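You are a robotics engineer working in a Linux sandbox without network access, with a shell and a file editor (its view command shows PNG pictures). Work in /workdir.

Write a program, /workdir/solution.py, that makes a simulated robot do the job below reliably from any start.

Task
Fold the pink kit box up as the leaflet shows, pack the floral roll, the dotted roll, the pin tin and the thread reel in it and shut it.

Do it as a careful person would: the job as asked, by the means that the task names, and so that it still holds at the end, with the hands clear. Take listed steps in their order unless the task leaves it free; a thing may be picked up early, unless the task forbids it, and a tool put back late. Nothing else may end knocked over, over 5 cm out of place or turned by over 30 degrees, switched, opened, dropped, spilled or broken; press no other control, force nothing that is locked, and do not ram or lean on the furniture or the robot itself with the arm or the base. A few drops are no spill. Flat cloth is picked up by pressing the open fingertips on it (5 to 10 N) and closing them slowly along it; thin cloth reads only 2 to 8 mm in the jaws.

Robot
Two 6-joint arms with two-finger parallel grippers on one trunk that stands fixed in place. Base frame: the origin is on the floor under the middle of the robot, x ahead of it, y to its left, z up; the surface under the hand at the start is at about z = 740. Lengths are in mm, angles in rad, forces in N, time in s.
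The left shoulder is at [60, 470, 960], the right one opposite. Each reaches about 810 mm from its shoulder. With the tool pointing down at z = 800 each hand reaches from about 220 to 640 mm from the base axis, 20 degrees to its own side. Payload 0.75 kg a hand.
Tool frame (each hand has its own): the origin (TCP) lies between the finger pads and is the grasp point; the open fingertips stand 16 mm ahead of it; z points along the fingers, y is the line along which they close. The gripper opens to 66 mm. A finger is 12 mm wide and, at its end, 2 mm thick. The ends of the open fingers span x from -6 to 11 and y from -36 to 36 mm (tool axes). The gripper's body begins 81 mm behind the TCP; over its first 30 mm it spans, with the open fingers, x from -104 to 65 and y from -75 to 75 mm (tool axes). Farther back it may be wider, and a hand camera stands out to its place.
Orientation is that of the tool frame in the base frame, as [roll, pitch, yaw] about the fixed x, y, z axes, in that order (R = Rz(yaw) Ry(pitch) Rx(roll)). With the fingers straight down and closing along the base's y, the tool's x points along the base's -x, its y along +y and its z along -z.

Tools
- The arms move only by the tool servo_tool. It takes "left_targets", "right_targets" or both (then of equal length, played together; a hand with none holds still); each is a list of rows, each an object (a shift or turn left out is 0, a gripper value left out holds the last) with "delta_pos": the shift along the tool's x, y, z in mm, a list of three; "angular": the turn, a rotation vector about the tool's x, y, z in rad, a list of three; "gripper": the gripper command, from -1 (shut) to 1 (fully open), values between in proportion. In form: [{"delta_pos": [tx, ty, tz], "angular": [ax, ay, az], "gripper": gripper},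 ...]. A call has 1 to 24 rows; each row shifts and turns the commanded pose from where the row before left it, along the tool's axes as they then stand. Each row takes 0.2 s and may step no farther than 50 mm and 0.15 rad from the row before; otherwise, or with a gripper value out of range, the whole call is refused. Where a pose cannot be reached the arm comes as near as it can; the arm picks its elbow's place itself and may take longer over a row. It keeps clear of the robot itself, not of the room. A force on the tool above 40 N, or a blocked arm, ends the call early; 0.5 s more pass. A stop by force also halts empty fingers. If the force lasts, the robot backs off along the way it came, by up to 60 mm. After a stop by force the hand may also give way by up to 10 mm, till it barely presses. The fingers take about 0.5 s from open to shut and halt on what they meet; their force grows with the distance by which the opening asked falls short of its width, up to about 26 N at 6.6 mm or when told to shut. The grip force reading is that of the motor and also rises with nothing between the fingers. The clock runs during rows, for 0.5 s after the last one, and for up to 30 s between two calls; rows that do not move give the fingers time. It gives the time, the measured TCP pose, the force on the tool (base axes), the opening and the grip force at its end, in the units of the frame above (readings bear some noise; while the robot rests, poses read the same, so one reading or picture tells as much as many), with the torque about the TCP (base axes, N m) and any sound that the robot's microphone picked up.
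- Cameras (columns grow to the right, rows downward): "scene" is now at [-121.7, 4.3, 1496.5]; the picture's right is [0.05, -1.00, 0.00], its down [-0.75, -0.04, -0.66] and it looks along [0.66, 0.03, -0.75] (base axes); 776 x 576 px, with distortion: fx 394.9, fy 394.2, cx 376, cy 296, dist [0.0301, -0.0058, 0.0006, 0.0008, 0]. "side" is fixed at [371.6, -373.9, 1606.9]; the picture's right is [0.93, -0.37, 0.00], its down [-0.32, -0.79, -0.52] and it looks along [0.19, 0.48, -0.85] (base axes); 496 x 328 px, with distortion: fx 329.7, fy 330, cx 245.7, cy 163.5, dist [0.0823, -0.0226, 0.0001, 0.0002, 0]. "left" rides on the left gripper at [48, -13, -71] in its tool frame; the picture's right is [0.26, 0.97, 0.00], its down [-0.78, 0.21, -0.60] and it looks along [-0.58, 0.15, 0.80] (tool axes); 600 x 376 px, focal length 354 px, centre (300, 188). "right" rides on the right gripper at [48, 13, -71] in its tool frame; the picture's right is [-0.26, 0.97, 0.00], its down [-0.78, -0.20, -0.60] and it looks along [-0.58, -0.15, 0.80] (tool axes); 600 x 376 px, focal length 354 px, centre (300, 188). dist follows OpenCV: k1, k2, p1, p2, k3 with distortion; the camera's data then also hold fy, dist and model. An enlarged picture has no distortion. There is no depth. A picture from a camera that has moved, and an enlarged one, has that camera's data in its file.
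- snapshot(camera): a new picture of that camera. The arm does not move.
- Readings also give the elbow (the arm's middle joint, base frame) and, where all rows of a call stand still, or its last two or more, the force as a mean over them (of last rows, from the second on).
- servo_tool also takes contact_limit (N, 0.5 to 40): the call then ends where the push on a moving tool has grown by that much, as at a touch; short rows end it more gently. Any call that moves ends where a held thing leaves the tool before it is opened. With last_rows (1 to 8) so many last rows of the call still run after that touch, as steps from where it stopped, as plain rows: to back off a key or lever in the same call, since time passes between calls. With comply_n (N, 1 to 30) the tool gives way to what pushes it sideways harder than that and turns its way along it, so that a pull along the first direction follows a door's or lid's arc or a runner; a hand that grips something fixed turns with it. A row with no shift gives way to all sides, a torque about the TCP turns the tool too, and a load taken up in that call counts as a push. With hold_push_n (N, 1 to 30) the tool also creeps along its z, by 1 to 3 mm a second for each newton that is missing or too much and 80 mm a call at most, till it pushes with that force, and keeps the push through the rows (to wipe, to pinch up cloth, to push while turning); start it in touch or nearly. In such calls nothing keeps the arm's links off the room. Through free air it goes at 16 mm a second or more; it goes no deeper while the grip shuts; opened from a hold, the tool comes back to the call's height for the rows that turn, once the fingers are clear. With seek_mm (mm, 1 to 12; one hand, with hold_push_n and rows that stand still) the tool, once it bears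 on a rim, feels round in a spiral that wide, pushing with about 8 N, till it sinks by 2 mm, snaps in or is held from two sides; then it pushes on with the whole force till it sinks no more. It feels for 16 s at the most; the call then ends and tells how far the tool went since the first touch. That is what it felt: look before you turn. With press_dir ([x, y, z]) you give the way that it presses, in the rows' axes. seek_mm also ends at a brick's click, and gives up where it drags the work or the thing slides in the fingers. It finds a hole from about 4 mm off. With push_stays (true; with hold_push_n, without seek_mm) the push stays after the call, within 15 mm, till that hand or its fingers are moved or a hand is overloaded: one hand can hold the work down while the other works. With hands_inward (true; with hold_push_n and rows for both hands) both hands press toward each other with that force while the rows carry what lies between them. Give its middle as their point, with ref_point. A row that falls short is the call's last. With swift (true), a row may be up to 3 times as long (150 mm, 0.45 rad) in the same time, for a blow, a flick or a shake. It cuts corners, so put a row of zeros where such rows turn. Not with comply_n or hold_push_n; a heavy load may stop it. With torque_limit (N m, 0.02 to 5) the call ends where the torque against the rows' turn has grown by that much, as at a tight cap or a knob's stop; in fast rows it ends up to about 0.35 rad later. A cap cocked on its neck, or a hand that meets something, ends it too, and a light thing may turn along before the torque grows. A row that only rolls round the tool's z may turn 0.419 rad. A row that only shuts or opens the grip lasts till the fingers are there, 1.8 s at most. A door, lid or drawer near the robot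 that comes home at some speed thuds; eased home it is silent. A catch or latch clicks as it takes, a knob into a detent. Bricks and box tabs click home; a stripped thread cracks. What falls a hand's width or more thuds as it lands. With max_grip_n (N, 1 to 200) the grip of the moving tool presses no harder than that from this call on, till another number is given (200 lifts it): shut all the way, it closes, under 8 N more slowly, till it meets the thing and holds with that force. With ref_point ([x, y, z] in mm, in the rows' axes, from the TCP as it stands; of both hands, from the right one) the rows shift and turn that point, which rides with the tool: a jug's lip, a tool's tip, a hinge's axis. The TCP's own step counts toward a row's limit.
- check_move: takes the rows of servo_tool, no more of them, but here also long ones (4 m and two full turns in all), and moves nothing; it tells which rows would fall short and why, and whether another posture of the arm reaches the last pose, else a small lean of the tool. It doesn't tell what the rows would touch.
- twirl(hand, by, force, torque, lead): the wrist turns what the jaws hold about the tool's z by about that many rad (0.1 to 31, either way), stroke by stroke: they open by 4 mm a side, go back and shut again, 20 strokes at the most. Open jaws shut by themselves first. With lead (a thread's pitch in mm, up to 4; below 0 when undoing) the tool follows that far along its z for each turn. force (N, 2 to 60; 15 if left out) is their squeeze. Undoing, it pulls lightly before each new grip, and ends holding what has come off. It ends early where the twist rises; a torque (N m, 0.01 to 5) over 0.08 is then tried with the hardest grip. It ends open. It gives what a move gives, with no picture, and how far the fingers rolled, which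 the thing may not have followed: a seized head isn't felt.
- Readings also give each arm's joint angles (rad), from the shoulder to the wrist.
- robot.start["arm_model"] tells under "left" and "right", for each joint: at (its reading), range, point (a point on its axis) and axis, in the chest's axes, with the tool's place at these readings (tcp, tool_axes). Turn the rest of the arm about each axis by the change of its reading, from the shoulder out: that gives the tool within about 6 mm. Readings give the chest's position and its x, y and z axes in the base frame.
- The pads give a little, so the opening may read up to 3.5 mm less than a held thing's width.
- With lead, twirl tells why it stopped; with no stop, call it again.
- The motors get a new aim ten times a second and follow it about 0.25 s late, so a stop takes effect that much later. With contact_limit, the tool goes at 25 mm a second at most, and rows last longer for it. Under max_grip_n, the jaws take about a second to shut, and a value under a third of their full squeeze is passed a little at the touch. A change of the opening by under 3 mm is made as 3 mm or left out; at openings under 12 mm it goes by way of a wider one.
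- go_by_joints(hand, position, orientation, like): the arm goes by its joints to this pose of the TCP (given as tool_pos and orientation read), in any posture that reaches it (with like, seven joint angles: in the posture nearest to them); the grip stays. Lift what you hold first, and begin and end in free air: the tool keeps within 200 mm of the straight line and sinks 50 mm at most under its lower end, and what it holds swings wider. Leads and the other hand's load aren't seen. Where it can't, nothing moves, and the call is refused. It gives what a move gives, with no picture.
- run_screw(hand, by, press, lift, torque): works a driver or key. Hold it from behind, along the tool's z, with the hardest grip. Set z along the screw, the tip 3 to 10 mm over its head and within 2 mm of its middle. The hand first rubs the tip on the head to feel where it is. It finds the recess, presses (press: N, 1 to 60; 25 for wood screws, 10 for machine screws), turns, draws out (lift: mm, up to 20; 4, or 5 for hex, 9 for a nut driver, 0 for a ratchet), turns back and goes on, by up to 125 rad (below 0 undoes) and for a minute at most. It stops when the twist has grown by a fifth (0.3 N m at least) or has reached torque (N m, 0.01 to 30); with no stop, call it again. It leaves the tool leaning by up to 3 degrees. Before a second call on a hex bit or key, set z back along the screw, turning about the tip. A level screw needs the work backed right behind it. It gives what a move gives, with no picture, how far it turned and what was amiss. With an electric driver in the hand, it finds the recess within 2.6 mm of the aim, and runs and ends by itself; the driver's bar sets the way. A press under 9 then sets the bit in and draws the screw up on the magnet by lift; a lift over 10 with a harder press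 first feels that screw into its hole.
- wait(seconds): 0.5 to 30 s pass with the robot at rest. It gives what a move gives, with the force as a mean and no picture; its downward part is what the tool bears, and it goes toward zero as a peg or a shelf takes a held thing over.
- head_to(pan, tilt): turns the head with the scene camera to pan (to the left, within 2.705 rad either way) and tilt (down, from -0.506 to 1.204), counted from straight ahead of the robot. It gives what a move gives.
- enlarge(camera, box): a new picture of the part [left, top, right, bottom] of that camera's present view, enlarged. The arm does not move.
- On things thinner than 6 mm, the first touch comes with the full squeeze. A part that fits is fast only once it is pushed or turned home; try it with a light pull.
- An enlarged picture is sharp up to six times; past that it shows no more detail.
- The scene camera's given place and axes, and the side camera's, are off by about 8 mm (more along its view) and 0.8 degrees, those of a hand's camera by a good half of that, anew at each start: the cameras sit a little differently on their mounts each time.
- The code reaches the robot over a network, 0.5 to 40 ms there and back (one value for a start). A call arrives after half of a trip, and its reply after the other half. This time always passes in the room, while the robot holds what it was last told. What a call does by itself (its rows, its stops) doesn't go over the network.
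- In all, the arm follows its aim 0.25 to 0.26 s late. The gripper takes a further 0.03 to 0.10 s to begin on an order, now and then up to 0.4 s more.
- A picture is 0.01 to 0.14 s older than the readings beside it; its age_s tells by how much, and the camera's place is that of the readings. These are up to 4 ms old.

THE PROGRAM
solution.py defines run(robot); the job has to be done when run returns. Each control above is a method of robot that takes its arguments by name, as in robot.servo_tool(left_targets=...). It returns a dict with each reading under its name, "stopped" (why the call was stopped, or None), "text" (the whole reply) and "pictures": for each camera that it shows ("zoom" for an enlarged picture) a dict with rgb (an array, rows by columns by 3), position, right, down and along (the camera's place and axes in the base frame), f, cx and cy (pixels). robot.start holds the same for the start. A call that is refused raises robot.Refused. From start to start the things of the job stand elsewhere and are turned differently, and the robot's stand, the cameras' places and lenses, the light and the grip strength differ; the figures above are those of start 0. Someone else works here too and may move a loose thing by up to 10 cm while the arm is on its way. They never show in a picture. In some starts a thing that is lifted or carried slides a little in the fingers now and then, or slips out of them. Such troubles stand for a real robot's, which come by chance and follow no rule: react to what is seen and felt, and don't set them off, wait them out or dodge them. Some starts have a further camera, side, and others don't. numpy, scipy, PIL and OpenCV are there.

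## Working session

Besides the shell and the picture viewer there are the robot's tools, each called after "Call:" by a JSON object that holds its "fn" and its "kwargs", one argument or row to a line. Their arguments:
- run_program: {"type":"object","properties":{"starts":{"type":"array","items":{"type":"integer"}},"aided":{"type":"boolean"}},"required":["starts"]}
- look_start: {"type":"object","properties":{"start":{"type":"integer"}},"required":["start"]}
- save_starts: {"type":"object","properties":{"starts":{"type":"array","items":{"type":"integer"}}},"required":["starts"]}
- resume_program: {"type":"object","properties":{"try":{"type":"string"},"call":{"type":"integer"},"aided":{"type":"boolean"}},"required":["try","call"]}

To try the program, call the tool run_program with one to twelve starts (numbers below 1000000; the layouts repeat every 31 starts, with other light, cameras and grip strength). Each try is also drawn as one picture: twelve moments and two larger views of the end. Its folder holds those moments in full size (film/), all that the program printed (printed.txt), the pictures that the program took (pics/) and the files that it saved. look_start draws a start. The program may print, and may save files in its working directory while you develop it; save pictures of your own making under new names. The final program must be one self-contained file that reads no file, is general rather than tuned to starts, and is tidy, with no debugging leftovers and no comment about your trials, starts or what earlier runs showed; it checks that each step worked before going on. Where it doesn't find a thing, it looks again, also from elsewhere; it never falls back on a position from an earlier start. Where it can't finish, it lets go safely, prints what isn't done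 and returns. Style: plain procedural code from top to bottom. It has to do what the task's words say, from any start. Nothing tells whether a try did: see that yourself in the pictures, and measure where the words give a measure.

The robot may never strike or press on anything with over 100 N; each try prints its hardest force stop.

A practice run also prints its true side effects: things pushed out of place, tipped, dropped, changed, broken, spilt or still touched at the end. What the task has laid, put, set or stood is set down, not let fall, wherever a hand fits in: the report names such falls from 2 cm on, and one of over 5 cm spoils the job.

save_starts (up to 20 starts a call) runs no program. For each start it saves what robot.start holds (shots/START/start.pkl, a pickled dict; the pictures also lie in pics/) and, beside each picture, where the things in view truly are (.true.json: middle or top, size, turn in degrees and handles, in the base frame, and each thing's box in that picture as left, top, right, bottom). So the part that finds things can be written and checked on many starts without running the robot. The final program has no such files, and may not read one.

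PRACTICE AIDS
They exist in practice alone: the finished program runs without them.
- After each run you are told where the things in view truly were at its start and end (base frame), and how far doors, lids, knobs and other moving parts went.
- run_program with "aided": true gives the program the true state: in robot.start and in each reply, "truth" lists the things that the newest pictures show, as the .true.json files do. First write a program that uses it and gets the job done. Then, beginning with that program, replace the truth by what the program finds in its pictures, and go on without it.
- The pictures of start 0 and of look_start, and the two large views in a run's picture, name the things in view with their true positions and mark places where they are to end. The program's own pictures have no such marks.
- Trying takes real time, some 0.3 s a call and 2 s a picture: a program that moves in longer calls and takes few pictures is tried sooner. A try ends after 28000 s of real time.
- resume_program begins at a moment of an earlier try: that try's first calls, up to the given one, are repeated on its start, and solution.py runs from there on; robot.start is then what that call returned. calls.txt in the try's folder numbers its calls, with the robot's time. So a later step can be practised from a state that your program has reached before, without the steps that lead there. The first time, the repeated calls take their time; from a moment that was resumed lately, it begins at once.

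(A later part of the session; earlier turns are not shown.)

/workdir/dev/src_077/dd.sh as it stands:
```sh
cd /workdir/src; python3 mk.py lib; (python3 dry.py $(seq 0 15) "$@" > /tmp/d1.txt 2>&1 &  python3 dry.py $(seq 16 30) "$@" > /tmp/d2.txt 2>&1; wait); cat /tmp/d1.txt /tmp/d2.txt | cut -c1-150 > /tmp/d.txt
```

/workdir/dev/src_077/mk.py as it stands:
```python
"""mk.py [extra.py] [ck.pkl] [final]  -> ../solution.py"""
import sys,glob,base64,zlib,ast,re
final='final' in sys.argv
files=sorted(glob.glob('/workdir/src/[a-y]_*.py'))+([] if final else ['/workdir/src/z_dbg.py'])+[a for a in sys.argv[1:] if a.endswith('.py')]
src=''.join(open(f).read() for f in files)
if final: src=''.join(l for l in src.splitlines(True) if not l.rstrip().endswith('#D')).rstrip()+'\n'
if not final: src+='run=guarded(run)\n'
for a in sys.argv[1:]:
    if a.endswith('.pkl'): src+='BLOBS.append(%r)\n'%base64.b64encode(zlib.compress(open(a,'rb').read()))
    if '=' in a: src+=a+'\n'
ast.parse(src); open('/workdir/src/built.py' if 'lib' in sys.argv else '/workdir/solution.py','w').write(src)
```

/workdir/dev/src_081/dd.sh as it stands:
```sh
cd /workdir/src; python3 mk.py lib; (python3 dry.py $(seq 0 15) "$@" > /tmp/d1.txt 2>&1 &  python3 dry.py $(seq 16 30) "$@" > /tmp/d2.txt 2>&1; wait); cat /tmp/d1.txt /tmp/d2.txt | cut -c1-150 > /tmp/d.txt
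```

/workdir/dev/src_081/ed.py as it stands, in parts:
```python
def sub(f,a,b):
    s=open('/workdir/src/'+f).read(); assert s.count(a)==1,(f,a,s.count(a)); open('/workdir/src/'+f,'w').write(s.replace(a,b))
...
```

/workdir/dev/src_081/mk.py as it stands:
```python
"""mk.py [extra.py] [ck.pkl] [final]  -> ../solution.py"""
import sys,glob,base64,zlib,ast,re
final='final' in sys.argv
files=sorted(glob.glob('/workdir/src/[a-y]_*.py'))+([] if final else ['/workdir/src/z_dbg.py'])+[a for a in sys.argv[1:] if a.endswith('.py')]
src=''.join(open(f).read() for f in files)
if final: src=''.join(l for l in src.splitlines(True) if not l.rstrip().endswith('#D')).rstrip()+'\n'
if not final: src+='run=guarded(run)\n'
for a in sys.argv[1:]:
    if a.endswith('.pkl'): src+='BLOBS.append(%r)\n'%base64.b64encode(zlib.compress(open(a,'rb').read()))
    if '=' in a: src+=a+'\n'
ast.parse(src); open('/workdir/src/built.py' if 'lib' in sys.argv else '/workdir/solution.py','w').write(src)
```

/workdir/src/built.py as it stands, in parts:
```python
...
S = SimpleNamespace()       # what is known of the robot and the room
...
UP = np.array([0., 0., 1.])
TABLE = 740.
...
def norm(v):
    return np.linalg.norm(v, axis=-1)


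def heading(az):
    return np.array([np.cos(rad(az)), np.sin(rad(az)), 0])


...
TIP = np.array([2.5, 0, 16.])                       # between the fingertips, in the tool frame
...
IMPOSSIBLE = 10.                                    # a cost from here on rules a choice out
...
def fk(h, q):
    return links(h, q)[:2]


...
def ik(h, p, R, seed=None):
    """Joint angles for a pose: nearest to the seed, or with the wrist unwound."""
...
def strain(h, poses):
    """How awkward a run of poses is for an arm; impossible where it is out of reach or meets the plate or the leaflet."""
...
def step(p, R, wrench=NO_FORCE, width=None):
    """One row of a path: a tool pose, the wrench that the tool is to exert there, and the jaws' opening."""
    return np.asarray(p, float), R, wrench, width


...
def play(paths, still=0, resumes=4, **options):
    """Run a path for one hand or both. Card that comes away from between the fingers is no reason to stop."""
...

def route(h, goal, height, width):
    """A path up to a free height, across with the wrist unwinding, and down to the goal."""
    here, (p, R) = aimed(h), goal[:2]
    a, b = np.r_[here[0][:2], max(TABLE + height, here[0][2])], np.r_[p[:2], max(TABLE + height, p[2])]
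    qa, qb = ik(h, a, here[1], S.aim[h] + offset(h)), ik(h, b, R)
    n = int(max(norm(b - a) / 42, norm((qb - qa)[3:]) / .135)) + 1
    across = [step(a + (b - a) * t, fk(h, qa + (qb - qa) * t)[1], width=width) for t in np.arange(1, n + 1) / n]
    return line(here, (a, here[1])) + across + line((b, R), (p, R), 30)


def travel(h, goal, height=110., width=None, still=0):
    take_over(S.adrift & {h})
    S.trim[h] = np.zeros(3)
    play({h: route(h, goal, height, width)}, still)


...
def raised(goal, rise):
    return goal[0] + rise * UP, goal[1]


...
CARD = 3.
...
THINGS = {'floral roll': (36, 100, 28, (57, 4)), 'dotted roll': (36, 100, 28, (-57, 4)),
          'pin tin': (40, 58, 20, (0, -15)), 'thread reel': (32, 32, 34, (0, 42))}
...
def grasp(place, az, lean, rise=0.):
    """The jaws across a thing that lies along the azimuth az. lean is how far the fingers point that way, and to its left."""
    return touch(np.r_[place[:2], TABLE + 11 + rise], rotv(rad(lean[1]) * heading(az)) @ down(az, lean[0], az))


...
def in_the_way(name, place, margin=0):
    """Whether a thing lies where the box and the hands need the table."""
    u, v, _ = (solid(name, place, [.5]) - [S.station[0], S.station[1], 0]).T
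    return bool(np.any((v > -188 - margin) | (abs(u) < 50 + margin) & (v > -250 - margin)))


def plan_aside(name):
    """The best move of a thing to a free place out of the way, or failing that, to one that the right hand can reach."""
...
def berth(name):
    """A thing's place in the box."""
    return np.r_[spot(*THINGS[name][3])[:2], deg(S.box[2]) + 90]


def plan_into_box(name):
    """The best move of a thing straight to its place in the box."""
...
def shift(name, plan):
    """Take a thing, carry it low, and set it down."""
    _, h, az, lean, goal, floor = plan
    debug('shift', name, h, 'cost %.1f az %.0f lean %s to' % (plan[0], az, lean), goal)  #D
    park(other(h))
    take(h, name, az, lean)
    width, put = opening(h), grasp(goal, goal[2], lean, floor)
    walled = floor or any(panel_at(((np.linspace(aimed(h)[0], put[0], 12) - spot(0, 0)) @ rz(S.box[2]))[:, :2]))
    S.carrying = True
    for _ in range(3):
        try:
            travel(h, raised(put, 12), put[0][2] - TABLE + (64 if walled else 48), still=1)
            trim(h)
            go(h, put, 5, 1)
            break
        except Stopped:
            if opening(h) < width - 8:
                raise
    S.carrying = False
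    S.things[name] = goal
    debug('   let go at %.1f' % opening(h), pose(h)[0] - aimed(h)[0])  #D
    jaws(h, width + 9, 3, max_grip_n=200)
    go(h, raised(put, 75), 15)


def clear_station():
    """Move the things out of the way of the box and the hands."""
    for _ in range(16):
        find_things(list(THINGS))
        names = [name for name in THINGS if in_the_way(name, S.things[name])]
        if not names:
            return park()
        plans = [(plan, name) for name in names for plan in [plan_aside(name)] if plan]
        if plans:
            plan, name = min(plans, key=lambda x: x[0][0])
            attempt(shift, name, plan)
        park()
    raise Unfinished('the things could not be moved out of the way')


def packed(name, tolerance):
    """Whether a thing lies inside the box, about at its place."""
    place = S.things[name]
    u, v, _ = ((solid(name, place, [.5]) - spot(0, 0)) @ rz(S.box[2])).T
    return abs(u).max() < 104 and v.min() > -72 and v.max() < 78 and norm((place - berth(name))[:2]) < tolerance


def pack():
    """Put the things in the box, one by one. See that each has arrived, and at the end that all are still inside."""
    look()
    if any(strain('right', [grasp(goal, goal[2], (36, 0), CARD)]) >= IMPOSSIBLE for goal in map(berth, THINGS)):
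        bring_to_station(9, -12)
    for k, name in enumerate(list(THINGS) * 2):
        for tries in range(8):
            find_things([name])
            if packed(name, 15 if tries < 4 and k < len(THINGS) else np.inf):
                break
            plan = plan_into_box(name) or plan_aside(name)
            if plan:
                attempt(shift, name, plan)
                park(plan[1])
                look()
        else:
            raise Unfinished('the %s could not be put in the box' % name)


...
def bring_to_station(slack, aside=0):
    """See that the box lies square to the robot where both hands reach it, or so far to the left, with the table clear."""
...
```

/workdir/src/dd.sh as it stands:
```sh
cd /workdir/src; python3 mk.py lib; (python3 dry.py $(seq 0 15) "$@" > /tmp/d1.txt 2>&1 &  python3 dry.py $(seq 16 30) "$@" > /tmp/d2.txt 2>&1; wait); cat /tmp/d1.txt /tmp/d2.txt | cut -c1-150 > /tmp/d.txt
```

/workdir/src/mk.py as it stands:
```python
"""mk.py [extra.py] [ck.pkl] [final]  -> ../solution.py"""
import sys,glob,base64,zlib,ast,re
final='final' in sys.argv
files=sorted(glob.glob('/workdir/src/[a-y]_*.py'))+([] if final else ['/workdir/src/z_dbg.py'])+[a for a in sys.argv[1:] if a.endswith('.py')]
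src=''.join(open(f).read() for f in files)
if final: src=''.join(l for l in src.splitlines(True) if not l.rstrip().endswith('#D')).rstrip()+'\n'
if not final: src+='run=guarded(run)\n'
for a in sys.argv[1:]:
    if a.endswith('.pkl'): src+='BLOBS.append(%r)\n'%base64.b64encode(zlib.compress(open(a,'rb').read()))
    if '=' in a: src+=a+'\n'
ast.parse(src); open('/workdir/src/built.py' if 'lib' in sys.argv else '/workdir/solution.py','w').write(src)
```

```bash
cd /workdir/src; cat > /tmp/e.py <<'E'
from ed import *
f='a_core.py'
sub(f,'''def route(h, goal, height, width):
    """A path up to a free height, across with the wrist unwinding, and down to the goal."""''',
'''def route(h, goal, height, width, overhang=(0, 0, 0)):
    """A path up to a free height, across with the wrist unwinding, and down to the goal.

    overhang is how far a held thing sticks out either way, in the tool frame; the path rises where its end would dip."""''')
sub(f,"""    across = [step(a + (b - a) * t, fk(h, qa + (qb - qa) * t)[1], width=width) for t in np.arange(1, n + 1) / n]
""","""    turning = [(a + (b - a) * t, fk(h, qa + (qb - qa) * t)[1]) for t in np.arange(1, n + 1) / n]
    across = [step(at + abs(axes[2] @ overhang) * UP, axes, width=width) for at, axes in turning]
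""")
sub(f,"def travel(h, goal, height=110., width=None, still=0):","def travel(h, goal, height=110., width=None, still=0, overhang=(0, 0, 0)):")
sub(f,"play({h: route(h, goal, height, width)}, still)","play({h: route(h, goal, height, width, overhang)}, still)")
f='d_things.py'
sub(f,"""    S.carrying = True
""","""    overhang, S.carrying = heading(goal[2]) @ put[1] * THINGS[name][1] / 2, True
""")
sub(f,"(64 if walled else 48), still=1)","(64 if walled else 48), None, 1, overhang)")
sub(f,"""    if any(strain('right', [grasp(goal, goal[2], (36, 0), CARD)]) >= IMPOSSIBLE for goal in map(berth, THINGS)):
        bring_to_station(9, -12)
""","")
sub(f,"""                break
            plan = plan_into_box(name) or plan_aside(name)""","""                break
            if strain('right', [grasp(berth(name), berth(name)[2], (36, 0), CARD)]) >= IMPOSSIBLE:
                bring_to_station(9, -12)
            plan = plan_into_box(name) or plan_aside(name)""")
sub(f,"if in_the_way(name, S.things[name])]","if in_the_way(name, S.things[name]) and not packed(name, np.inf)]")
sub(f,'''    """Whether a thing lies inside the box, about at its place."""''','''    """Whether a thing lies inside the folded box, about at its place."""''')
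sub(f,"""    return abs(u).max() < 104 and v.min() > -72 and v.max() < 78 and norm((place - berth(name))[:2]) < tolerance""",
"""    inside = S.ang['front wall'] > 80 and abs(u).max() < 104 and v.min() > -72 and v.max() < 78
    return inside and norm((place - berth(name))[:2]) < tolerance""")
E
PYTHONPATH=. python3 /tmp/e.py; python3 mk.py lib; cat > /tmp/r7.py <<'E'
import sys; sys.path.insert(0,'/workdir/src')
from built import *
S.cal=np.zeros(30); S.leaflet=(800,0,0)
g=grasp(np.array([489,-201,92.]),272,(30,0)); put=grasp(np.array([452,62,90.]),90,(30,0),3)
S.aim={'right':ik('right',*g[:2])}; oh=heading(90)@put[1]*50
for o in ((0,0,0),oh):
    print([ (round(p[1]),round(p[2]+(R@TIP)[2]-11-abs(R[2]@oh)-740)) for p,R,*_ in route('right',raised(put,12),put[0][2]-TABLE+64,None,o)][::2])
E
python3 /tmp/r7.py
```

```text
[(-195, 34), (-185, 64), (-165, 59), (-145, 53), (-125, 48), (-105, 44), (-85, 42), (-64, 41), (-44, 43), (-24, 46), (-4, 51), (16, 57), (36, 62), (56, 67), (56, 15)]
[(-195, 34), (-185, 67), (-165, 66), (-145, 66), (-125, 66), (-105, 66), (-85, 66), (-64, 66), (-44, 66), (-24, 66), (-4, 66), (16, 66), (36, 67), (56, 67), (56, 15)]
```

```bash
cd /workdir/src; sh dd.sh; grep -v -E "=====|done" /tmp/d.txt | head; grep -c done /tmp/d.txt; python3 mk.py; cp -r ../src ../dev/src_083
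```

```text
   !! right park strain 10.02 gap 99 lim 0.22 err 0 jump 0.44
   !! left raise_panel/stroke/grazing_tilt strain 10.02 gap 460 lim 0.61 err 0 jump 0.33
   !! left raise_panel/stroke/grazing_tilt strain 10.02 gap 343 lim 0.81 err 0 jump 0.22
31
```

Call:
{"fn": "run_program", "kwargs": {
  "starts": [195,205,206,207,208,209,210,211,212,213,214,215],
  "aided": true
}}

```text
start 195: the program ran to its end; ended at 1224 s after 690 calls; force stops 1, the hardest at 40 N; side effects: none; picture: runs/083_start195/film.png
truly, at the start (base frame, mm): pink kit box middle [508.0, 176.0, 741.0], turned 8.0 degrees; floral roll middle [560.0, -101.0, 754.0], turned -148.0 degrees; pink kit box inside top [508.0, 178.0, 743.0], turned 8.0 degrees; dotted roll middle [489.0, -249.0, 754.0], turned 28.0 degrees; pin tin middle [390.0, -250.0, 750.0], turned -112.0 degrees; thread reel middle [392.0, -118.0, 757.0], turned 177.0 degrees; pink kit box left side middle [385.0, 158.0, 741.0], turned to 0.0 degrees (shut 90.0, open 0.0); pink kit box left front ear middle [400.0, 58.0, 741.0], turned to -0.0 degrees (shut 90.0, open 0.0); pink kit box left back ear middle [371.0, 256.0, 741.0], turned to 0.0 degrees (shut 90.0, open 0.0); pink kit box front wall middle [522.0, 78.0, 741.0], turned to -0.0 degrees (shut 90.0, open 0.0); pink kit box wall top middle [526.0, 53.0, 741.0], turned to -0.0 degrees (shut 90.0, open 0.0); pink kit box inner wall middle [530.0, 27.0, 741.0], turned to 0.0 degrees (shut 90.0, open 0.0); pink kit box back wall middle [494.0, 275.0, 741.0], turned to -0.0 degrees (shut 90.0, open 0.0); pink kit box left lid wing middle [367.0, 354.0, 741.0], turned to 0.0 degrees (shut 90.0, open 0.0); pink kit box lid middle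 [480.0, 368.0, 741.0], turned to 0.0 degrees (shut 90.0, open 0.0); pink kit box right side middle [631.0, 194.0, 741.0], turned to 0.0 degrees (shut 90.0, open 0.0)
truly, at the end (base frame, mm): pink kit box middle [399.0, 56.0, 741.0], turned 1.0 degrees; floral roll middle [456.0, 66.0, 757.0], turned -179.0 degrees; pink kit box inside top [399.0, 58.0, 743.0], turned 1.0 degrees; dotted roll middle [340.0, 60.0, 757.0], turned -180.0 degrees; pin tin middle [399.0, 39.0, 753.0], turned 2.0 degrees; thread reel middle [399.0, 101.0, 760.0], turned 179.0 degrees; pink kit box left front ear middle [327.0, -19.0, 764.0], turned to 89.6 degrees (shut 90.0, open 0.0); pink kit box left back ear middle [322.0, 128.0, 764.0], turned to 89.7 degrees (shut 90.0, open 0.0); pink kit box wall top middle [400.0, -18.0, 786.0], turned to 94.0 degrees (shut 90.0, open 0.0); pink kit box front wall middle [400.0, -21.0, 764.0], turned to 89.4 degrees (shut 90.0, open 0.0); pink kit box back wall middle [398.0, 133.0, 764.0], turned to 87.4 degrees (shut 90.0, open 0.0); pink kit box inner wall middle [400.0, -14.0, 764.0], turned to 85.1 degrees (shut 90.0, open 0.0); pink kit box lid flap middle [400.0, -9.0, 765.0], turned to 85.6 degrees (shut 90.0, open 0.0); pink kit box right front ear middle [473.0, -16.0, 763.0], turned to 89.6 degrees (shut 90.0, open 0.0); pink kit box right back ear middle [473.0, 130.0, 763.0], turned to 90.6 degrees (shut 90.0, open 0.0); pink kit box left lid wing middle [306.0, 59.0, 768.0], turned to 102.5 degrees (shut 90.0, open 0.0)
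truly, parts that move: pink kit box left side turns from 90 (shut) to 0 (open) degrees: 0 at the start, 0 to 130.9 on the way, 89.8 at the end; pink kit box left front ear turns from 90 (shut) to 0 (open) degrees: -0 at the start, -1.2 to 157.1 on the way, 89.6 at the end; pink kit box left back ear turns from 90 (shut) to 0 (open) degrees: 0 at the start, -1.2 to 158.2 on the way, 89.7 at the end; pink kit box front wall turns from 90 (shut) to 0 (open) degrees: -0 at the start, -0.1 to 91.2 on the way, 89.4 at the end; pink kit box wall top turns from 90 (shut) to 0 (open) degrees: -0 at the start, -0 to 95 on the way, 94 at the end; pink kit box inner wall turns from 90 (shut) to 0 (open) degrees: 0 at the start, 0 to 115.9 on the way, 85.1 at the end; pink kit box back wall turns from 90 (shut) to 0 (open) degrees: -0 at the start, -0.9 to 90.8 on the way, 87.4 at the end; pink kit box left lid wing turns from 90 (shut) to 0 (open) degrees: 0 at the start, 0 to 172 on the way, 102.5 at the end
The box is folded, packed and shut.

start 205: the program ran to its end; ended at 1045 s after 577 calls; force stops 1, the hardest at 48 N; side effects: none; picture: runs/083_start205/film.png
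truly, at the start (base frame, mm): pink kit box middle [421.0, 248.0, 741.0], turned 176.0 degrees; floral roll middle [430.0, -85.0, 754.0], turned -90.0 degrees; pink kit box inside top [421.0, 247.0, 743.0], turned 176.0 degrees; dotted roll middle [406.0, -200.0, 754.0], turned -73.0 degrees; pin tin middle [293.0, -168.0, 750.0], turned -84.0 degrees; thread reel middle [273.0, -78.0, 757.0], turned 157.0 degrees; pink kit box lid flap middle [403.0, -34.0, 741.0], turned to 0.0 degrees (shut 90.0, open 0.0); pink kit box back wall middle [415.0, 149.0, 741.0], turned to -0.0 degrees (shut 90.0, open 0.0); pink kit box right side middle [297.0, 256.0, 741.0], turned to 0.0 degrees (shut 90.0, open 0.0); pink kit box right back ear middle [291.0, 158.0, 741.0], turned to 0.0 degrees (shut 90.0, open 0.0); pink kit box front wall middle [428.0, 347.0, 741.0], turned to -0.0 degrees (shut 90.0, open 0.0); pink kit box left side middle [545.0, 240.0, 741.0], turned to 0.0 degrees (shut 90.0, open 0.0); pink kit box wall top middle [430.0, 373.0, 741.0], turned to -0.0 degrees (shut 90.0, open 0.0); pink kit box left back ear middle [539.0, 142.0, 741.0], turned to 0.0 degrees (shut 90.0, open 0.0); pink kit box lid middle [409.0, 55.0, 741.0], turned to 0.0 degrees (shut 90.0, open 0.0); pink kit box right front ear middle [304.0, 358.0, 741.0], turned to -0.0 degrees (shut 90.0, open 0.0)
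truly, at the end (base frame, mm): pink kit box middle [389.0, 58.0, 742.0], turned 0.0 degrees; floral roll middle [447.0, 67.0, 757.0], turned 0.0 degrees; pink kit box inside top [389.0, 60.0, 743.0], turned 0.0 degrees; dotted roll middle [332.0, 63.0, 757.0], turned 1.0 degrees; pin tin middle [388.0, 42.0, 753.0], turned -179.0 degrees; thread reel middle [391.0, 101.0, 760.0], turned 158.0 degrees; pink kit box left back ear middle [312.0, 131.0, 764.0], turned to 89.4 degrees (shut 90.0, open 0.0); pink kit box back wall middle [389.0, 135.0, 764.0], turned to 87.4 degrees (shut 90.0, open 0.0); pink kit box left front ear middle [317.0, -16.0, 764.0], turned to 89.6 degrees (shut 90.0, open 0.0); pink kit box wall top middle [390.0, -16.0, 786.0], turned to 94.9 degrees (shut 90.0, open 0.0); pink kit box front wall middle [390.0, -19.0, 764.0], turned to 89.4 degrees (shut 90.0, open 0.0); pink kit box inner wall middle [390.0, -12.0, 764.0], turned to 84.2 degrees (shut 90.0, open 0.0); pink kit box lid flap middle [389.0, -7.0, 762.0], turned to 84.4 degrees (shut 90.0, open 0.0); pink kit box right back ear middle [464.0, 132.0, 763.0], turned to 89.5 degrees (shut 90.0, open 0.0); pink kit box right front ear middle [462.0, -15.0, 763.0], turned to 89.6 degrees (shut 90.0, open 0.0); pink kit box lid middle [389.0, 65.0, 783.0], turned to 95.1 degrees (shut 90.0, open 0.0)
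truly, parts that move: pink kit box lid flap turns from 90 (shut) to 0 (open) degrees: 0 at the start, 0 to 114 on the way, 84.4 at the end; pink kit box back wall turns from 90 (shut) to 0 (open) degrees: -0 at the start, -0.7 to 90.6 on the way, 87.4 at the end; pink kit box right side turns from 90 (shut) to 0 (open) degrees: 0 at the start, 0 to 138.1 on the way, 91.5 at the end; pink kit box right back ear turns from 90 (shut) to 0 (open) degrees: 0 at the start, -7.4 to 157.7 on the way, 89.5 at the end; pink kit box front wall turns from 90 (shut) to 0 (open) degrees: -0 at the start, -0.1 to 92.6 on the way, 89.4 at the end; pink kit box left side turns from 90 (shut) to 0 (open) degrees: 0 at the start, 0 to 135.5 on the way, 89.8 at the end; pink kit box wall top turns from 90 (shut) to 0 (open) degrees: -0 at the start, -0 to 95 on the way, 94.9 at the end; pink kit box left back ear turns from 90 (shut) to 0 (open) degrees: 0 at the start, -3.3 to 151.3 on the way, 89.4 at the end
The box is folded, packed and shut.

start 206: the program ran to its end; ended at 1060 s after 575 calls; force stops 0; side effects: none; picture: runs/083_start206/film.png
truly, at the start (base frame, mm): pink kit box middle [461.0, 159.0, 741.0], turned 21.0 degrees; floral roll middle [464.0, -100.0, 754.0], turned 104.0 degrees; pink kit box inside top [460.0, 160.0, 743.0], turned 21.0 degrees; dotted roll middle [496.0, -190.0, 754.0], turned 113.0 degrees; pin tin middle [337.0, -172.0, 750.0], turned -108.0 degrees; thread reel middle [351.0, -105.0, 757.0], turned 171.0 degrees; pink kit box left side middle [345.0, 114.0, 741.0], turned to 0.0 degrees (shut 90.0, open 0.0); pink kit box left back ear middle [310.0, 206.0, 741.0], turned to 0.0 degrees (shut 90.0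, open 0.0); pink kit box back wall middle [425.0, 251.0, 741.0], turned to -0.0 degrees (shut 90.0, open 0.0); pink kit box left front ear middle [382.0, 19.0, 741.0], turned to -0.0 degrees (shut 90.0, open 0.0); pink kit box front wall middle [497.0, 66.0, 741.0], turned to -0.0 degrees (shut 90.0, open 0.0); pink kit box left lid wing middle [284.0, 301.0, 741.0], turned to 0.0 degrees (shut 90.0, open 0.0); pink kit box lid middle [391.0, 339.0, 741.0], turned to 0.0 degrees (shut 90.0, open 0.0); pink kit box wall top middle [506.0, 42.0, 741.0], turned to -0.0 degrees (shut 90.0, open 0.0); pink kit box right side middle [577.0, 204.0, 741.0], turned to 0.0 degrees (shut 90.0, open 0.0); pink kit box right back ear middle [541.0, 296.0, 741.0], turned to 0.0 degrees (shut 90.0, open 0.0)
truly, at the end (base frame, mm): pink kit box middle [392.0, 58.0, 742.0], turned 1.0 degrees; floral roll middle [449.0, 66.0, 757.0], turned -179.0 degrees; pink kit box inside top [392.0, 60.0, 743.0], turned 1.0 degrees; dotted roll middle [332.0, 60.0, 757.0], turned -179.0 degrees; pin tin middle [390.0, 42.0, 753.0], turned 1.0 degrees; thread reel middle [391.0, 102.0, 760.0], turned -158.0 degrees; pink kit box left back ear middle [315.0, 131.0, 764.0], turned to 89.4 degrees (shut 90.0, open 0.0); pink kit box left front ear middle [320.0, -16.0, 764.0], turned to 89.6 degrees (shut 90.0, open 0.0); pink kit box wall top middle [393.0, -15.0, 786.0], turned to 94.9 degrees (shut 90.0, open 0.0); pink kit box back wall middle [391.0, 136.0, 764.0], turned to 87.4 degrees (shut 90.0, open 0.0); pink kit box front wall middle [393.0, -19.0, 764.0], turned to 89.4 degrees (shut 90.0, open 0.0); pink kit box inner wall middle [393.0, -11.0, 764.0], turned to 84.2 degrees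 (shut 90.0, open 0.0); pink kit box lid flap middle [393.0, -7.0, 762.0], turned to 84.4 degrees (shut 90.0, open 0.0); pink kit box right back ear middle [466.0, 133.0, 763.0], turned to 89.4 degrees (shut 90.0, open 0.0); pink kit box right front ear middle [465.0, -14.0, 763.0], turned to 89.6 degrees (shut 90.0, open 0.0); pink kit box lid middle [392.0, 65.0, 783.0], turned to 95.2 degrees (shut 90.0, open 0.0)
truly, parts that move: pink kit box left side turns from 90 (shut) to 0 (open) degrees: 0 at the start, 0 to 143.2 on the way, 89.8 at the end; pink kit box left back ear turns from 90 (shut) to 0 (open) degrees: 0 at the start, -20.1 to 154.7 on the way, 89.4 at the end; pink kit box back wall turns from 90 (shut) to 0 (open) degrees: -0 at the start, -0.4 to 90.6 on the way, 87.4 at the end; pink kit box left front ear turns from 90 (shut) to 0 (open) degrees: -0 at the start, -20.2 to 146.2 on the way, 89.6 at the end; pink kit box front wall turns from 90 (shut) to 0 (open) degrees: -0 at the start, -0.1 to 90.7 on the way, 89.4 at the end; pink kit box left lid wing turns from 90 (shut) to 0 (open) degrees: 0 at the start, 0 to 168.3 on the way, 99.9 at the end; pink kit box lid turns from 90 (shut) to 0 (open) degrees: 0 at the start, -0.2 to 95.2 on the way, 95.2 at the end; pink kit box wall top turns from 90 (shut) to 0 (open) degrees: -0 at the start, -0 to 95 on the way, 94.9 at the end
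The box is folded, packed and shut.

start 207: the program ran to its end; ended at 1081 s after 582 calls; force stops 0; side effects: none; picture: runs/083_start207/film.png
truly, at the start (base frame, mm): pink kit box middle [330.0, 330.0, 741.0], turned -93.0 degrees; floral roll middle [461.0, 79.0, 754.0], turned 151.0 degrees; pink kit box inside top [332.0, 329.0, 743.0], turned -93.0 degrees; dotted roll middle [428.0, -51.0, 754.0], turned -93.0 degrees; pin tin middle [298.0, 6.0, 750.0], turned -91.0 degrees; thread reel middle [276.0, 87.0, 757.0], turned -153.0 degrees; pink kit box right side middle [324.0, 205.0, 741.0], turned to 0.0 degrees (shut 90.0, open 0.0); pink kit box right back ear middle [423.0, 201.0, 741.0], turned to 0.0 degrees (shut 90.0, open 0.0); pink kit box left side middle [336.0, 454.0, 741.0], turned to 0.0 degrees (shut 90.0, open 0.0); pink kit box left back ear middle [435.0, 448.0, 741.0], turned to 0.0 degrees (shut 90.0, open 0.0); pink kit box right front ear middle [223.0, 211.0, 741.0], turned to -0.0 degrees (shut 90.0, open 0.0); pink kit box back wall middle [429.0, 325.0, 741.0], turned to -0.0 degrees (shut 90.0, open 0.0); pink kit box right lid wing middle [521.0, 206.0, 741.0], turned to 0.0 degrees (shut 90.0, open 0.0); pink kit box left front ear middle [235.0, 458.0, 741.0], turned to -0.0 degrees (shut 90.0, open 0.0); pink kit box left lid wing middle [532.0, 434.0, 741.0], turned to 0.0 degrees (shut 90.0, open 0.0); pink kit box front wall middle [231.0, 334.0, 741.0], turned to -0.0 degrees (shut 90.0, open 0.0)
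truly, at the end (base frame, mm): pink kit box middle [399.0, 55.0, 741.0], turned 0.0 degrees; floral roll middle [455.0, 60.0, 757.0], turned 180.0 degrees; pink kit box inside top [399.0, 56.0, 743.0], turned 0.0 degrees; dotted roll middle [341.0, 56.0, 757.0], turned 1.0 degrees; pin tin middle [398.0, 38.0, 753.0], turned 1.0 degrees; thread reel middle [399.0, 99.0, 760.0], turned -123.0 degrees; pink kit box left back ear middle [322.0, 128.0, 764.0], turned to 89.4 degrees (shut 90.0, open 0.0); pink kit box left front ear middle [327.0, -19.0, 764.0], turned to 89.6 degrees (shut 90.0, open 0.0); pink kit box wall top middle [400.0, -19.0, 786.0], turned to 94.9 degrees (shut 90.0, open 0.0); pink kit box back wall middle [398.0, 132.0, 764.0], turned to 87.4 degrees (shut 90.0, open 0.0); pink kit box front wall middle [400.0, -22.0, 764.0], turned to 89.4 degrees (shut 90.0, open 0.0); pink kit box inner wall middle [400.0, -15.0, 764.0], turned to 84.2 degrees (shut 90.0, open 0.0); pink kit box lid flap middle [400.0, -10.0, 762.0], turned to 84.4 degrees (shut 90.0, open 0.0); pink kit box right back ear middle [474.0, 129.0, 763.0], turned to 89.4 degrees (shut 90.0, open 0.0); pink kit box right front ear middle [472.0, -18.0, 763.0], turned to 89.6 degrees (shut 90.0, open 0.0); pink kit box lid middle [399.0, 62.0, 783.0], turned to 95.2 degrees (shut 90.0, open 0.0)
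truly, parts that move: pink kit box right side turns from 90 (shut) to 0 (open) degrees: 0 at the start, 0 to 142.3 on the way, 91.2 at the end; pink kit box right back ear turns from 90 (shut) to 0 (open) degrees: 0 at the start, -17.6 to 147.5 on the way, 89.4 at the end; pink kit box left side turns from 90 (shut) to 0 (open) degrees: 0 at the start, 0 to 139 on the way, 89.8 at the end; pink kit box left back ear turns from 90 (shut) to 0 (open) degrees: 0 at the start, -9.5 to 150.6 on the way, 89.4 at the end; pink kit box right front ear turns from 90 (shut) to 0 (open) degrees: -0 at the start, -17.6 to 141.4 on the way, 89.6 at the end; pink kit box back wall turns from 90 (shut) to 0 (open) degrees: -0 at the start, -0.8 to 90.6 on the way, 87.4 at the end; pink kit box right lid wing turns from 90 (shut) to 0 (open) degrees: 0 at the start, 0 to 168.6 on the way, 100.4 at the end; pink kit box left front ear turns from 90 (shut) to 0 (open) degrees: -0 at the start, -9.5 to 145.2 on the way, 89.6 at the end
The box is folded, packed and shut.

start 208: the program ran to its end; ended at 1158 s after 616 calls; force stops 0; side effects: none; picture: runs/083_start208/film.png
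truly, at the start (base frame, mm): pink kit box middle [385.0, 256.0, 741.0], turned -42.0 degrees; floral roll middle [491.0, -41.0, 754.0], turned -83.0 degrees; pink kit box inside top [386.0, 257.0, 743.0], turned -42.0 degrees; dotted roll middle [450.0, -130.0, 754.0], turned -140.0 degrees; pin tin middle [322.0, -108.0, 750.0], turned -99.0 degrees; thread reel middle [324.0, -22.0, 757.0], turned 172.0 degrees; pink kit box right front ear middle [408.0, 97.0, 741.0], turned to -0.0 degrees (shut 90.0, open 0.0); pink kit box left side middle [293.0, 339.0, 741.0], turned to 0.0 degrees (shut 90.0, open 0.0); pink kit box back wall middle [451.0, 329.0, 741.0], turned to -0.0 degrees (shut 90.0, open 0.0); pink kit box front wall middle [318.0, 182.0, 741.0], turned to -0.0 degrees (shut 90.0, open 0.0); pink kit box left back ear middle [359.0, 412.0, 741.0], turned to 0.0 degrees (shut 90.0, open 0.0); pink kit box wall top middle [300.0, 163.0, 741.0], turned to -0.0 degrees (shut 90.0, open 0.0); pink kit box left front ear middle [224.0, 264.0, 741.0], turned to -0.0 degrees (shut 90.0, open 0.0); pink kit box right side middle [477.0, 172.0, 741.0], turned to 0.0 degrees (shut 90.0, open 0.0); pink kit box inner wall middle [283.0, 144.0, 741.0], turned to 0.0 degrees (shut 90.0, open 0.0); pink kit box right back ear middle [543.0, 245.0, 741.0], turned to 0.0 degrees (shut 90.0, open 0.0)
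truly, at the end (base frame, mm): pink kit box middle [396.0, 52.0, 742.0], turned 0.0 degrees; floral roll middle [452.0, 58.0, 757.0], turned 1.0 degrees; pink kit box inside top [396.0, 54.0, 743.0], turned 0.0 degrees; dotted roll middle [335.0, 58.0, 757.0], turned -179.0 degrees; pin tin middle [395.0, 38.0, 753.0], turned -179.0 degrees; thread reel middle [397.0, 99.0, 760.0], turned 170.0 degrees; pink kit box wall top middle [396.0, -21.0, 786.0], turned to 94.9 degrees (shut 90.0, open 0.0); pink kit box left front ear middle [323.0, -22.0, 764.0], turned to 89.6 degrees (shut 90.0, open 0.0); pink kit box front wall middle [396.0, -25.0, 764.0], turned to 89.4 degrees (shut 90.0, open 0.0); pink kit box left back ear middle [319.0, 125.0, 764.0], turned to 89.4 degrees (shut 90.0, open 0.0); pink kit box inner wall middle [396.0, -17.0, 764.0], turned to 84.2 degrees (shut 90.0, open 0.0); pink kit box back wall middle [395.0, 130.0, 764.0], turned to 87.4 degrees (shut 90.0, open 0.0); pink kit box lid flap middle [396.0, -13.0, 764.0], turned to 85.4 degrees (shut 90.0, open 0.0); pink kit box right front ear middle [469.0, -21.0, 763.0], turned to 89.6 degrees (shut 90.0, open 0.0); pink kit box right back ear middle [471.0, 126.0, 763.0], turned to 89.5 degrees (shut 90.0, open 0.0); pink kit box left side middle [294.0, 52.0, 764.0], turned to 89.8 degrees (shut 90.0, open 0.0)
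truly, parts that move: pink kit box right front ear turns from 90 (shut) to 0 (open) degrees: -0 at the start, -13.1 to 142.1 on the way, 89.6 at the end; pink kit box left side turns from 90 (shut) to 0 (open) degrees: 0 at the start, 0 to 139.4 on the way, 89.8 at the end; pink kit box back wall turns from 90 (shut) to 0 (open) degrees: -0 at the start, -0.6 to 90.6 on the way, 87.4 at the end; pink kit box front wall turns from 90 (shut) to 0 (open) degrees: -0 at the start, -0.1 to 90.7 on the way, 89.4 at the end; pink kit box left back ear turns from 90 (shut) to 0 (open) degrees: 0 at the start, -10.4 to 151.7 on the way, 89.4 at the end; pink kit box wall top turns from 90 (shut) to 0 (open) degrees: -0 at the start, -0 to 95 on the way, 94.9 at the end; pink kit box left front ear turns from 90 (shut) to 0 (open) degrees: -0 at the start, -10.4 to 146 on the way, 89.6 at the end; pink kit box right side turns from 90 (shut) to 0 (open) degrees: 0 at the start, 0 to 140.7 on the way, 91.5 at the end
The box is folded, packed and shut.

start 209: the program ran to its end; ended at 1006 s after 534 calls; force stops 0; side effects: none; picture: runs/083_start209/film.png
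truly, at the start (base frame, mm): pink kit box middle [433.0, 218.0, 741.0], turned -5.0 degrees; floral roll middle [382.0, -68.0, 754.0], turned -16.0 degrees; pink kit box inside top [433.0, 220.0, 743.0], turned -5.0 degrees; dotted roll middle [484.0, -190.0, 754.0], turned 75.0 degrees; pin tin middle [279.0, -169.0, 750.0], turned -100.0 degrees; thread reel middle [299.0, -107.0, 757.0], turned 174.0 degrees; pink kit box left front ear middle [301.0, 127.0, 741.0], turned to -0.0 degrees (shut 90.0, open 0.0); pink kit box left side middle [309.0, 228.0, 741.0], turned to 0.0 degrees (shut 90.0, open 0.0); pink kit box front wall middle [425.0, 119.0, 741.0], turned to -0.0 degrees (shut 90.0, open 0.0); pink kit box wall top middle [423.0, 94.0, 741.0], turned to -0.0 degrees (shut 90.0, open 0.0); pink kit box inner wall middle [421.0, 68.0, 741.0], turned to 0.0 degrees (shut 90.0, open 0.0); pink kit box left back ear middle [317.0, 327.0, 741.0], turned to 0.0 degrees (shut 90.0, open 0.0); pink kit box back wall middle [440.0, 317.0, 741.0], turned to -0.0 degrees (shut 90.0, open 0.0); pink kit box right front ear middle [548.0, 107.0, 741.0], turned to -0.0 degrees (shut 90.0, open 0.0); pink kit box right side middle [556.0, 209.0, 741.0], turned to 0.0 degrees (shut 90.0, open 0.0); pink kit box left lid wing middle [334.0, 423.0, 741.0], turned to 0.0 degrees (shut 90.0, open 0.0)
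truly, at the end (base frame, mm): pink kit box middle [382.0, 63.0, 741.0], turned 0.0 degrees; floral roll middle [439.0, 69.0, 757.0], turned 0.0 degrees; pink kit box inside top [382.0, 65.0, 743.0], turned 0.0 degrees; dotted roll middle [323.0, 64.0, 757.0], turned -179.0 degrees; pin tin middle [382.0, 44.0, 753.0], turned 0.0 degrees; thread reel middle [379.0, 108.0, 760.0], turned -156.0 degrees; pink kit box left back ear middle [305.0, 136.0, 764.0], turned to 89.4 degrees (shut 90.0, open 0.0); pink kit box back wall middle [381.0, 141.0, 764.0], turned to 87.4 degrees (shut 90.0, open 0.0); pink kit box wall top middle [382.0, -10.0, 786.0], turned to 94.8 degrees (shut 90.0, open 0.0); pink kit box left front ear middle [309.0, -11.0, 764.0], turned to 89.6 degrees (shut 90.0, open 0.0); pink kit box front wall middle [382.0, -14.0, 764.0], turned to 89.4 degrees (shut 90.0, open 0.0); pink kit box inner wall middle [382.0, -6.0, 764.0], turned to 84.2 degrees (shut 90.0, open 0.0); pink kit box lid flap middle [382.0, -2.0, 762.0], turned to 84.4 degrees (shut 90.0, open 0.0); pink kit box right back ear middle [457.0, 137.0, 764.0], turned to 89.4 degrees (shut 90.0, open 0.0); pink kit box right front ear middle [455.0, -10.0, 764.0], turned to 89.6 degrees (shut 90.0, open 0.0); pink kit box lid middle [382.0, 70.0, 783.0], turned to 95.2 degrees (shut 90.0, open 0.0)
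truly, parts that move: pink kit box left front ear turns from 90 (shut) to 0 (open) degrees: -0 at the start, -13.5 to 145.1 on the way, 89.6 at the end; pink kit box left side turns from 90 (shut) to 0 (open) degrees: 0 at the start, 0 to 140.9 on the way, 89.8 at the end; pink kit box front wall turns from 90 (shut) to 0 (open) degrees: -0 at the start, -0.1 to 90.6 on the way, 89.4 at the end; pink kit box wall top turns from 90 (shut) to 0 (open) degrees: -0 at the start, -0 to 94.9 on the way, 94.8 at the end; pink kit box inner wall turns from 90 (shut) to 0 (open) degrees: 0 at the start, 0 to 111.5 on the way, 84.2 at the end; pink kit box left back ear turns from 90 (shut) to 0 (open) degrees: 0 at the start, -13.5 to 156.5 on the way, 89.4 at the end; pink kit box back wall turns from 90 (shut) to 0 (open) degrees: -0 at the start, -0.8 to 90.6 on the way, 87.4 at the end; pink kit box right front ear turns from 90 (shut) to 0 (open) degrees: -0 at the start, -11.6 to 148.7 on the way, 89.6 at the end
The box is folded, packed and shut.

start 210: the program ran to its end; ended at 1073 s after 600 calls; force stops 0; side effects: none; picture: runs/083_start210/film.png
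truly, at the start (base frame, mm): pink kit box middle [453.0, 213.0, 741.0], turned 21.0 degrees; floral roll middle [535.0, -123.0, 754.0], turned 173.0 degrees; pink kit box inside top [452.0, 214.0, 743.0], turned 21.0 degrees; dotted roll middle [524.0, -224.0, 754.0], turned -102.0 degrees; pin tin middle [334.0, -192.0, 750.0], turned -83.0 degrees; thread reel middle [376.0, -117.0, 757.0], turned -141.0 degrees; pink kit box left front ear middle [373.0, 73.0, 741.0], turned to -0.0 degrees (shut 90.0, open 0.0); pink kit box left side middle [337.0, 168.0, 741.0], turned to 0.0 degrees (shut 90.0, open 0.0); pink kit box front wall middle [488.0, 120.0, 741.0], turned to -0.0 degrees (shut 90.0, open 0.0); pink kit box wall top middle [498.0, 96.0, 741.0], turned to -0.0 degrees (shut 90.0, open 0.0); pink kit box left back ear middle [302.0, 261.0, 741.0], turned to 0.0 degrees (shut 90.0, open 0.0); pink kit box inner wall middle [507.0, 72.0, 741.0], turned to 0.0 degrees (shut 90.0, open 0.0); pink kit box back wall middle [418.0, 305.0, 741.0], turned to -0.0 degrees (shut 90.0, open 0.0); pink kit box left lid wing middle [276.0, 355.0, 741.0], turned to 0.0 degrees (shut 90.0, open 0.0); pink kit box right front ear middle [605.0, 162.0, 741.0], turned to -0.0 degrees (shut 90.0, open 0.0); pink kit box right side middle [569.0, 257.0, 741.0], turned to 0.0 degrees (shut 90.0, open 0.0)
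truly, at the end (base frame, mm): pink kit box middle [388.0, 55.0, 741.0], turned 2.0 degrees; floral roll middle [443.0, 62.0, 757.0], turned -179.0 degrees; pink kit box inside top [388.0, 57.0, 743.0], turned 2.0 degrees; dotted roll middle [328.0, 58.0, 757.0], turned 2.0 degrees; pin tin middle [388.0, 39.0, 753.0], turned 2.0 degrees; thread reel middle [386.0, 97.0, 760.0], turned -109.0 degrees; pink kit box left back ear middle [309.0, 126.0, 764.0], turned to 89.4 degrees (shut 90.0, open 0.0); pink kit box back wall middle [385.0, 132.0, 764.0], turned to 87.4 degrees (shut 90.0, open 0.0); pink kit box left front ear middle [317.0, -21.0, 764.0], turned to 89.6 degrees (shut 90.0, open 0.0); pink kit box wall top middle [390.0, -19.0, 786.0], turned to 94.1 degrees (shut 90.0, open 0.0); pink kit box front wall middle [390.0, -22.0, 764.0], turned to 89.4 degrees (shut 90.0, open 0.0); pink kit box inner wall middle [390.0, -15.0, 764.0], turned to 85.4 degrees (shut 90.0, open 0.0); pink kit box lid flap middle [389.0, -10.0, 762.0], turned to 83.9 degrees (shut 90.0, open 0.0); pink kit box right back ear middle [461.0, 130.0, 764.0], turned to 89.6 degrees (shut 90.0, open 0.0); pink kit box right front ear middle [462.0, -16.0, 764.0], turned to 89.6 degrees (shut 90.0, open 0.0); pink kit box lid middle [387.0, 62.0, 783.0], turned to 95.2 degrees (shut 90.0, open 0.0)
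truly, parts that move: pink kit box left front ear turns from 90 (shut) to 0 (open) degrees: -0 at the start, -10.1 to 155.4 on the way, 89.6 at the end; pink kit box left side turns from 90 (shut) to 0 (open) degrees: 0 at the start, 0 to 139.3 on the way, 89.8 at the end; pink kit box front wall turns from 90 (shut) to 0 (open) degrees: -0 at the start, -0.1 to 91.9 on the way, 89.4 at the end; pink kit box wall top turns from 90 (shut) to 0 (open) degrees: -0 at the start, -0 to 94.9 on the way, 94.1 at the end; pink kit box left back ear turns from 90 (shut) to 0 (open) degrees: 0 at the start, -10.1 to 151.9 on the way, 89.4 at the end; pink kit box inner wall turns from 90 (shut) to 0 (open) degrees: 0 at the start, 0 to 113.3 on the way, 85.4 at the end; pink kit box back wall turns from 90 (shut) to 0 (open) degrees: -0 at the start, -0.1 to 90.6 on the way, 87.4 at the end; pink kit box left lid wing turns from 90 (shut) to 0 (open) degrees: 0 at the start, 0 to 172 on the way, 102.3 at the end
The box is folded, packed and shut.

start 211: the program ran to its end; ended at 307 s after 223 calls; force stops 0; side effects: none; picture: runs/083_start211/film.png
truly, at the start (base frame, mm): pink kit box middle [401.0, 349.0, 741.0], turned 39.0 degrees; floral roll middle [451.0, 29.0, 754.0], turned 105.0 degrees; pink kit box inside top [400.0, 350.0, 743.0], turned 39.0 degrees; dotted roll middle [453.0, -93.0, 754.0], turned 30.0 degrees; pin tin middle [286.0, -88.0, 750.0], turned -112.0 degrees; thread reel middle [269.0, 32.0, 757.0], turned -156.0 degrees; pink kit box right side middle [498.0, 426.0, 741.0], turned to 0.0 degrees (shut 90.0, open 0.0); pink kit box front wall middle [463.0, 271.0, 741.0], turned to -0.0 degrees (shut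 90.0, open 0.0); pink kit box back wall middle [339.0, 426.0, 741.0], turned to -0.0 degrees (shut 90.0, open 0.0); pink kit box right back ear middle [436.0, 503.0, 741.0], turned to 0.0 degrees (shut 90.0, open 0.0); pink kit box right front ear middle [561.0, 346.0, 741.0], turned to -0.0 degrees (shut 90.0, open 0.0); pink kit box wall top middle [479.0, 251.0, 741.0], turned to -0.0 degrees (shut 90.0, open 0.0); pink kit box inner wall middle [495.0, 231.0, 741.0], turned to 0.0 degrees (shut 90.0, open 0.0); pink kit box left side middle [304.0, 271.0, 741.0], turned to 0.0 degrees (shut 90.0, open 0.0); pink kit box lid middle [280.0, 500.0, 741.0], turned to 0.0 degrees (shut 90.0, open 0.0); pink kit box left back ear middle [242.0, 349.0, 741.0], turned to 0.0 degrees (shut 90.0, open 0.0)
truly, at the end (base frame, mm): pink kit box middle [380.0, 344.0, 742.0], turned 38.0 degrees; floral roll middle [451.0, 29.0, 754.0], turned 105.0 degrees; pink kit box inside top [379.0, 346.0, 743.0], turned 38.0 degrees; dotted roll middle [453.0, -93.0, 754.0], turned 30.0 degrees; pin tin middle [286.0, -88.0, 750.0], turned -112.0 degrees; thread reel middle [269.0, 32.0, 757.0], turned -156.0 degrees; pink kit box right side middle [478.0, 421.0, 742.0], turned to 0.0 degrees (shut 90.0, open 0.0); pink kit box right front ear middle [541.0, 342.0, 742.0], turned to 0.0 degrees (shut 90.0, open 0.0); pink kit box right back ear middle [416.0, 499.0, 742.0], turned to 0.1 degrees (shut 90.0, open 0.0); pink kit box front wall middle [442.0, 266.0, 742.0], turned to 0.0 degrees (shut 90.0, open 0.0); pink kit box wall top middle [458.0, 246.0, 742.0], turned to -0.0 degrees (shut 90.0, open 0.0); pink kit box inner wall middle [474.0, 226.0, 742.0], turned to -0.0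 degrees (shut 90.0, open 0.0); pink kit box back wall middle [319.0, 422.0, 742.0], turned to -0.0 degrees (shut 90.0, open 0.0); pink kit box right lid wing middle [348.0, 569.0, 742.0], turned to 0.0 degrees (shut 90.0, open 0.0); pink kit box left side middle [283.0, 267.0, 742.0], turned to 0.0 degrees (shut 90.0, open 0.0); pink kit box left front ear middle [346.0, 188.0, 742.0], turned to 0.0 degrees (shut 90.0, open 0.0)
truly, parts that move: pink kit box right side turns from 90 (shut) to 0 (open) degrees: 0 at the start, 0 to 2.9 on the way, 0 at the end; pink kit box front wall turns from 90 (shut) to 0 (open) degrees: -0 at the start, -0 to -0 on the way, 0 at the end; pink kit box back wall turns from 90 (shut) to 0 (open) degrees: -0 at the start, -0 to -0 on the way, -0 at the end; pink kit box right back ear turns from 90 (shut) to 0 (open) degrees: 0 at the start, 0 to 0.1 on the way, 0.1 at the end; pink kit box right front ear turns from 90 (shut) to 0 (open) degrees: -0 at the start, -0 to -0 on the way, 0 at the end; pink kit box wall top turns from 90 (shut) to 0 (open) degrees: -0 at the start, -0 to -0 on the way, -0 at the end; pink kit box inner wall turns from 90 (shut) to 0 (open) degrees: 0 at the start, 0 to 0 on the way, -0 at the end; pink kit box left side turns from 90 (shut) to 0 (open) degrees: 0 at the start, 0 to 0 on the way, 0 at the end
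Gave up, as the right side would not stay up. Not done: raising the sides, turning the ears in, folding the front wall, folding the lid's wings and flap, packing the things, shutting the lid.

start 212: the program ran to its end; ended at 1121 s after 607 calls; force stops 0; side effects: none; picture: runs/083_start212/film.png
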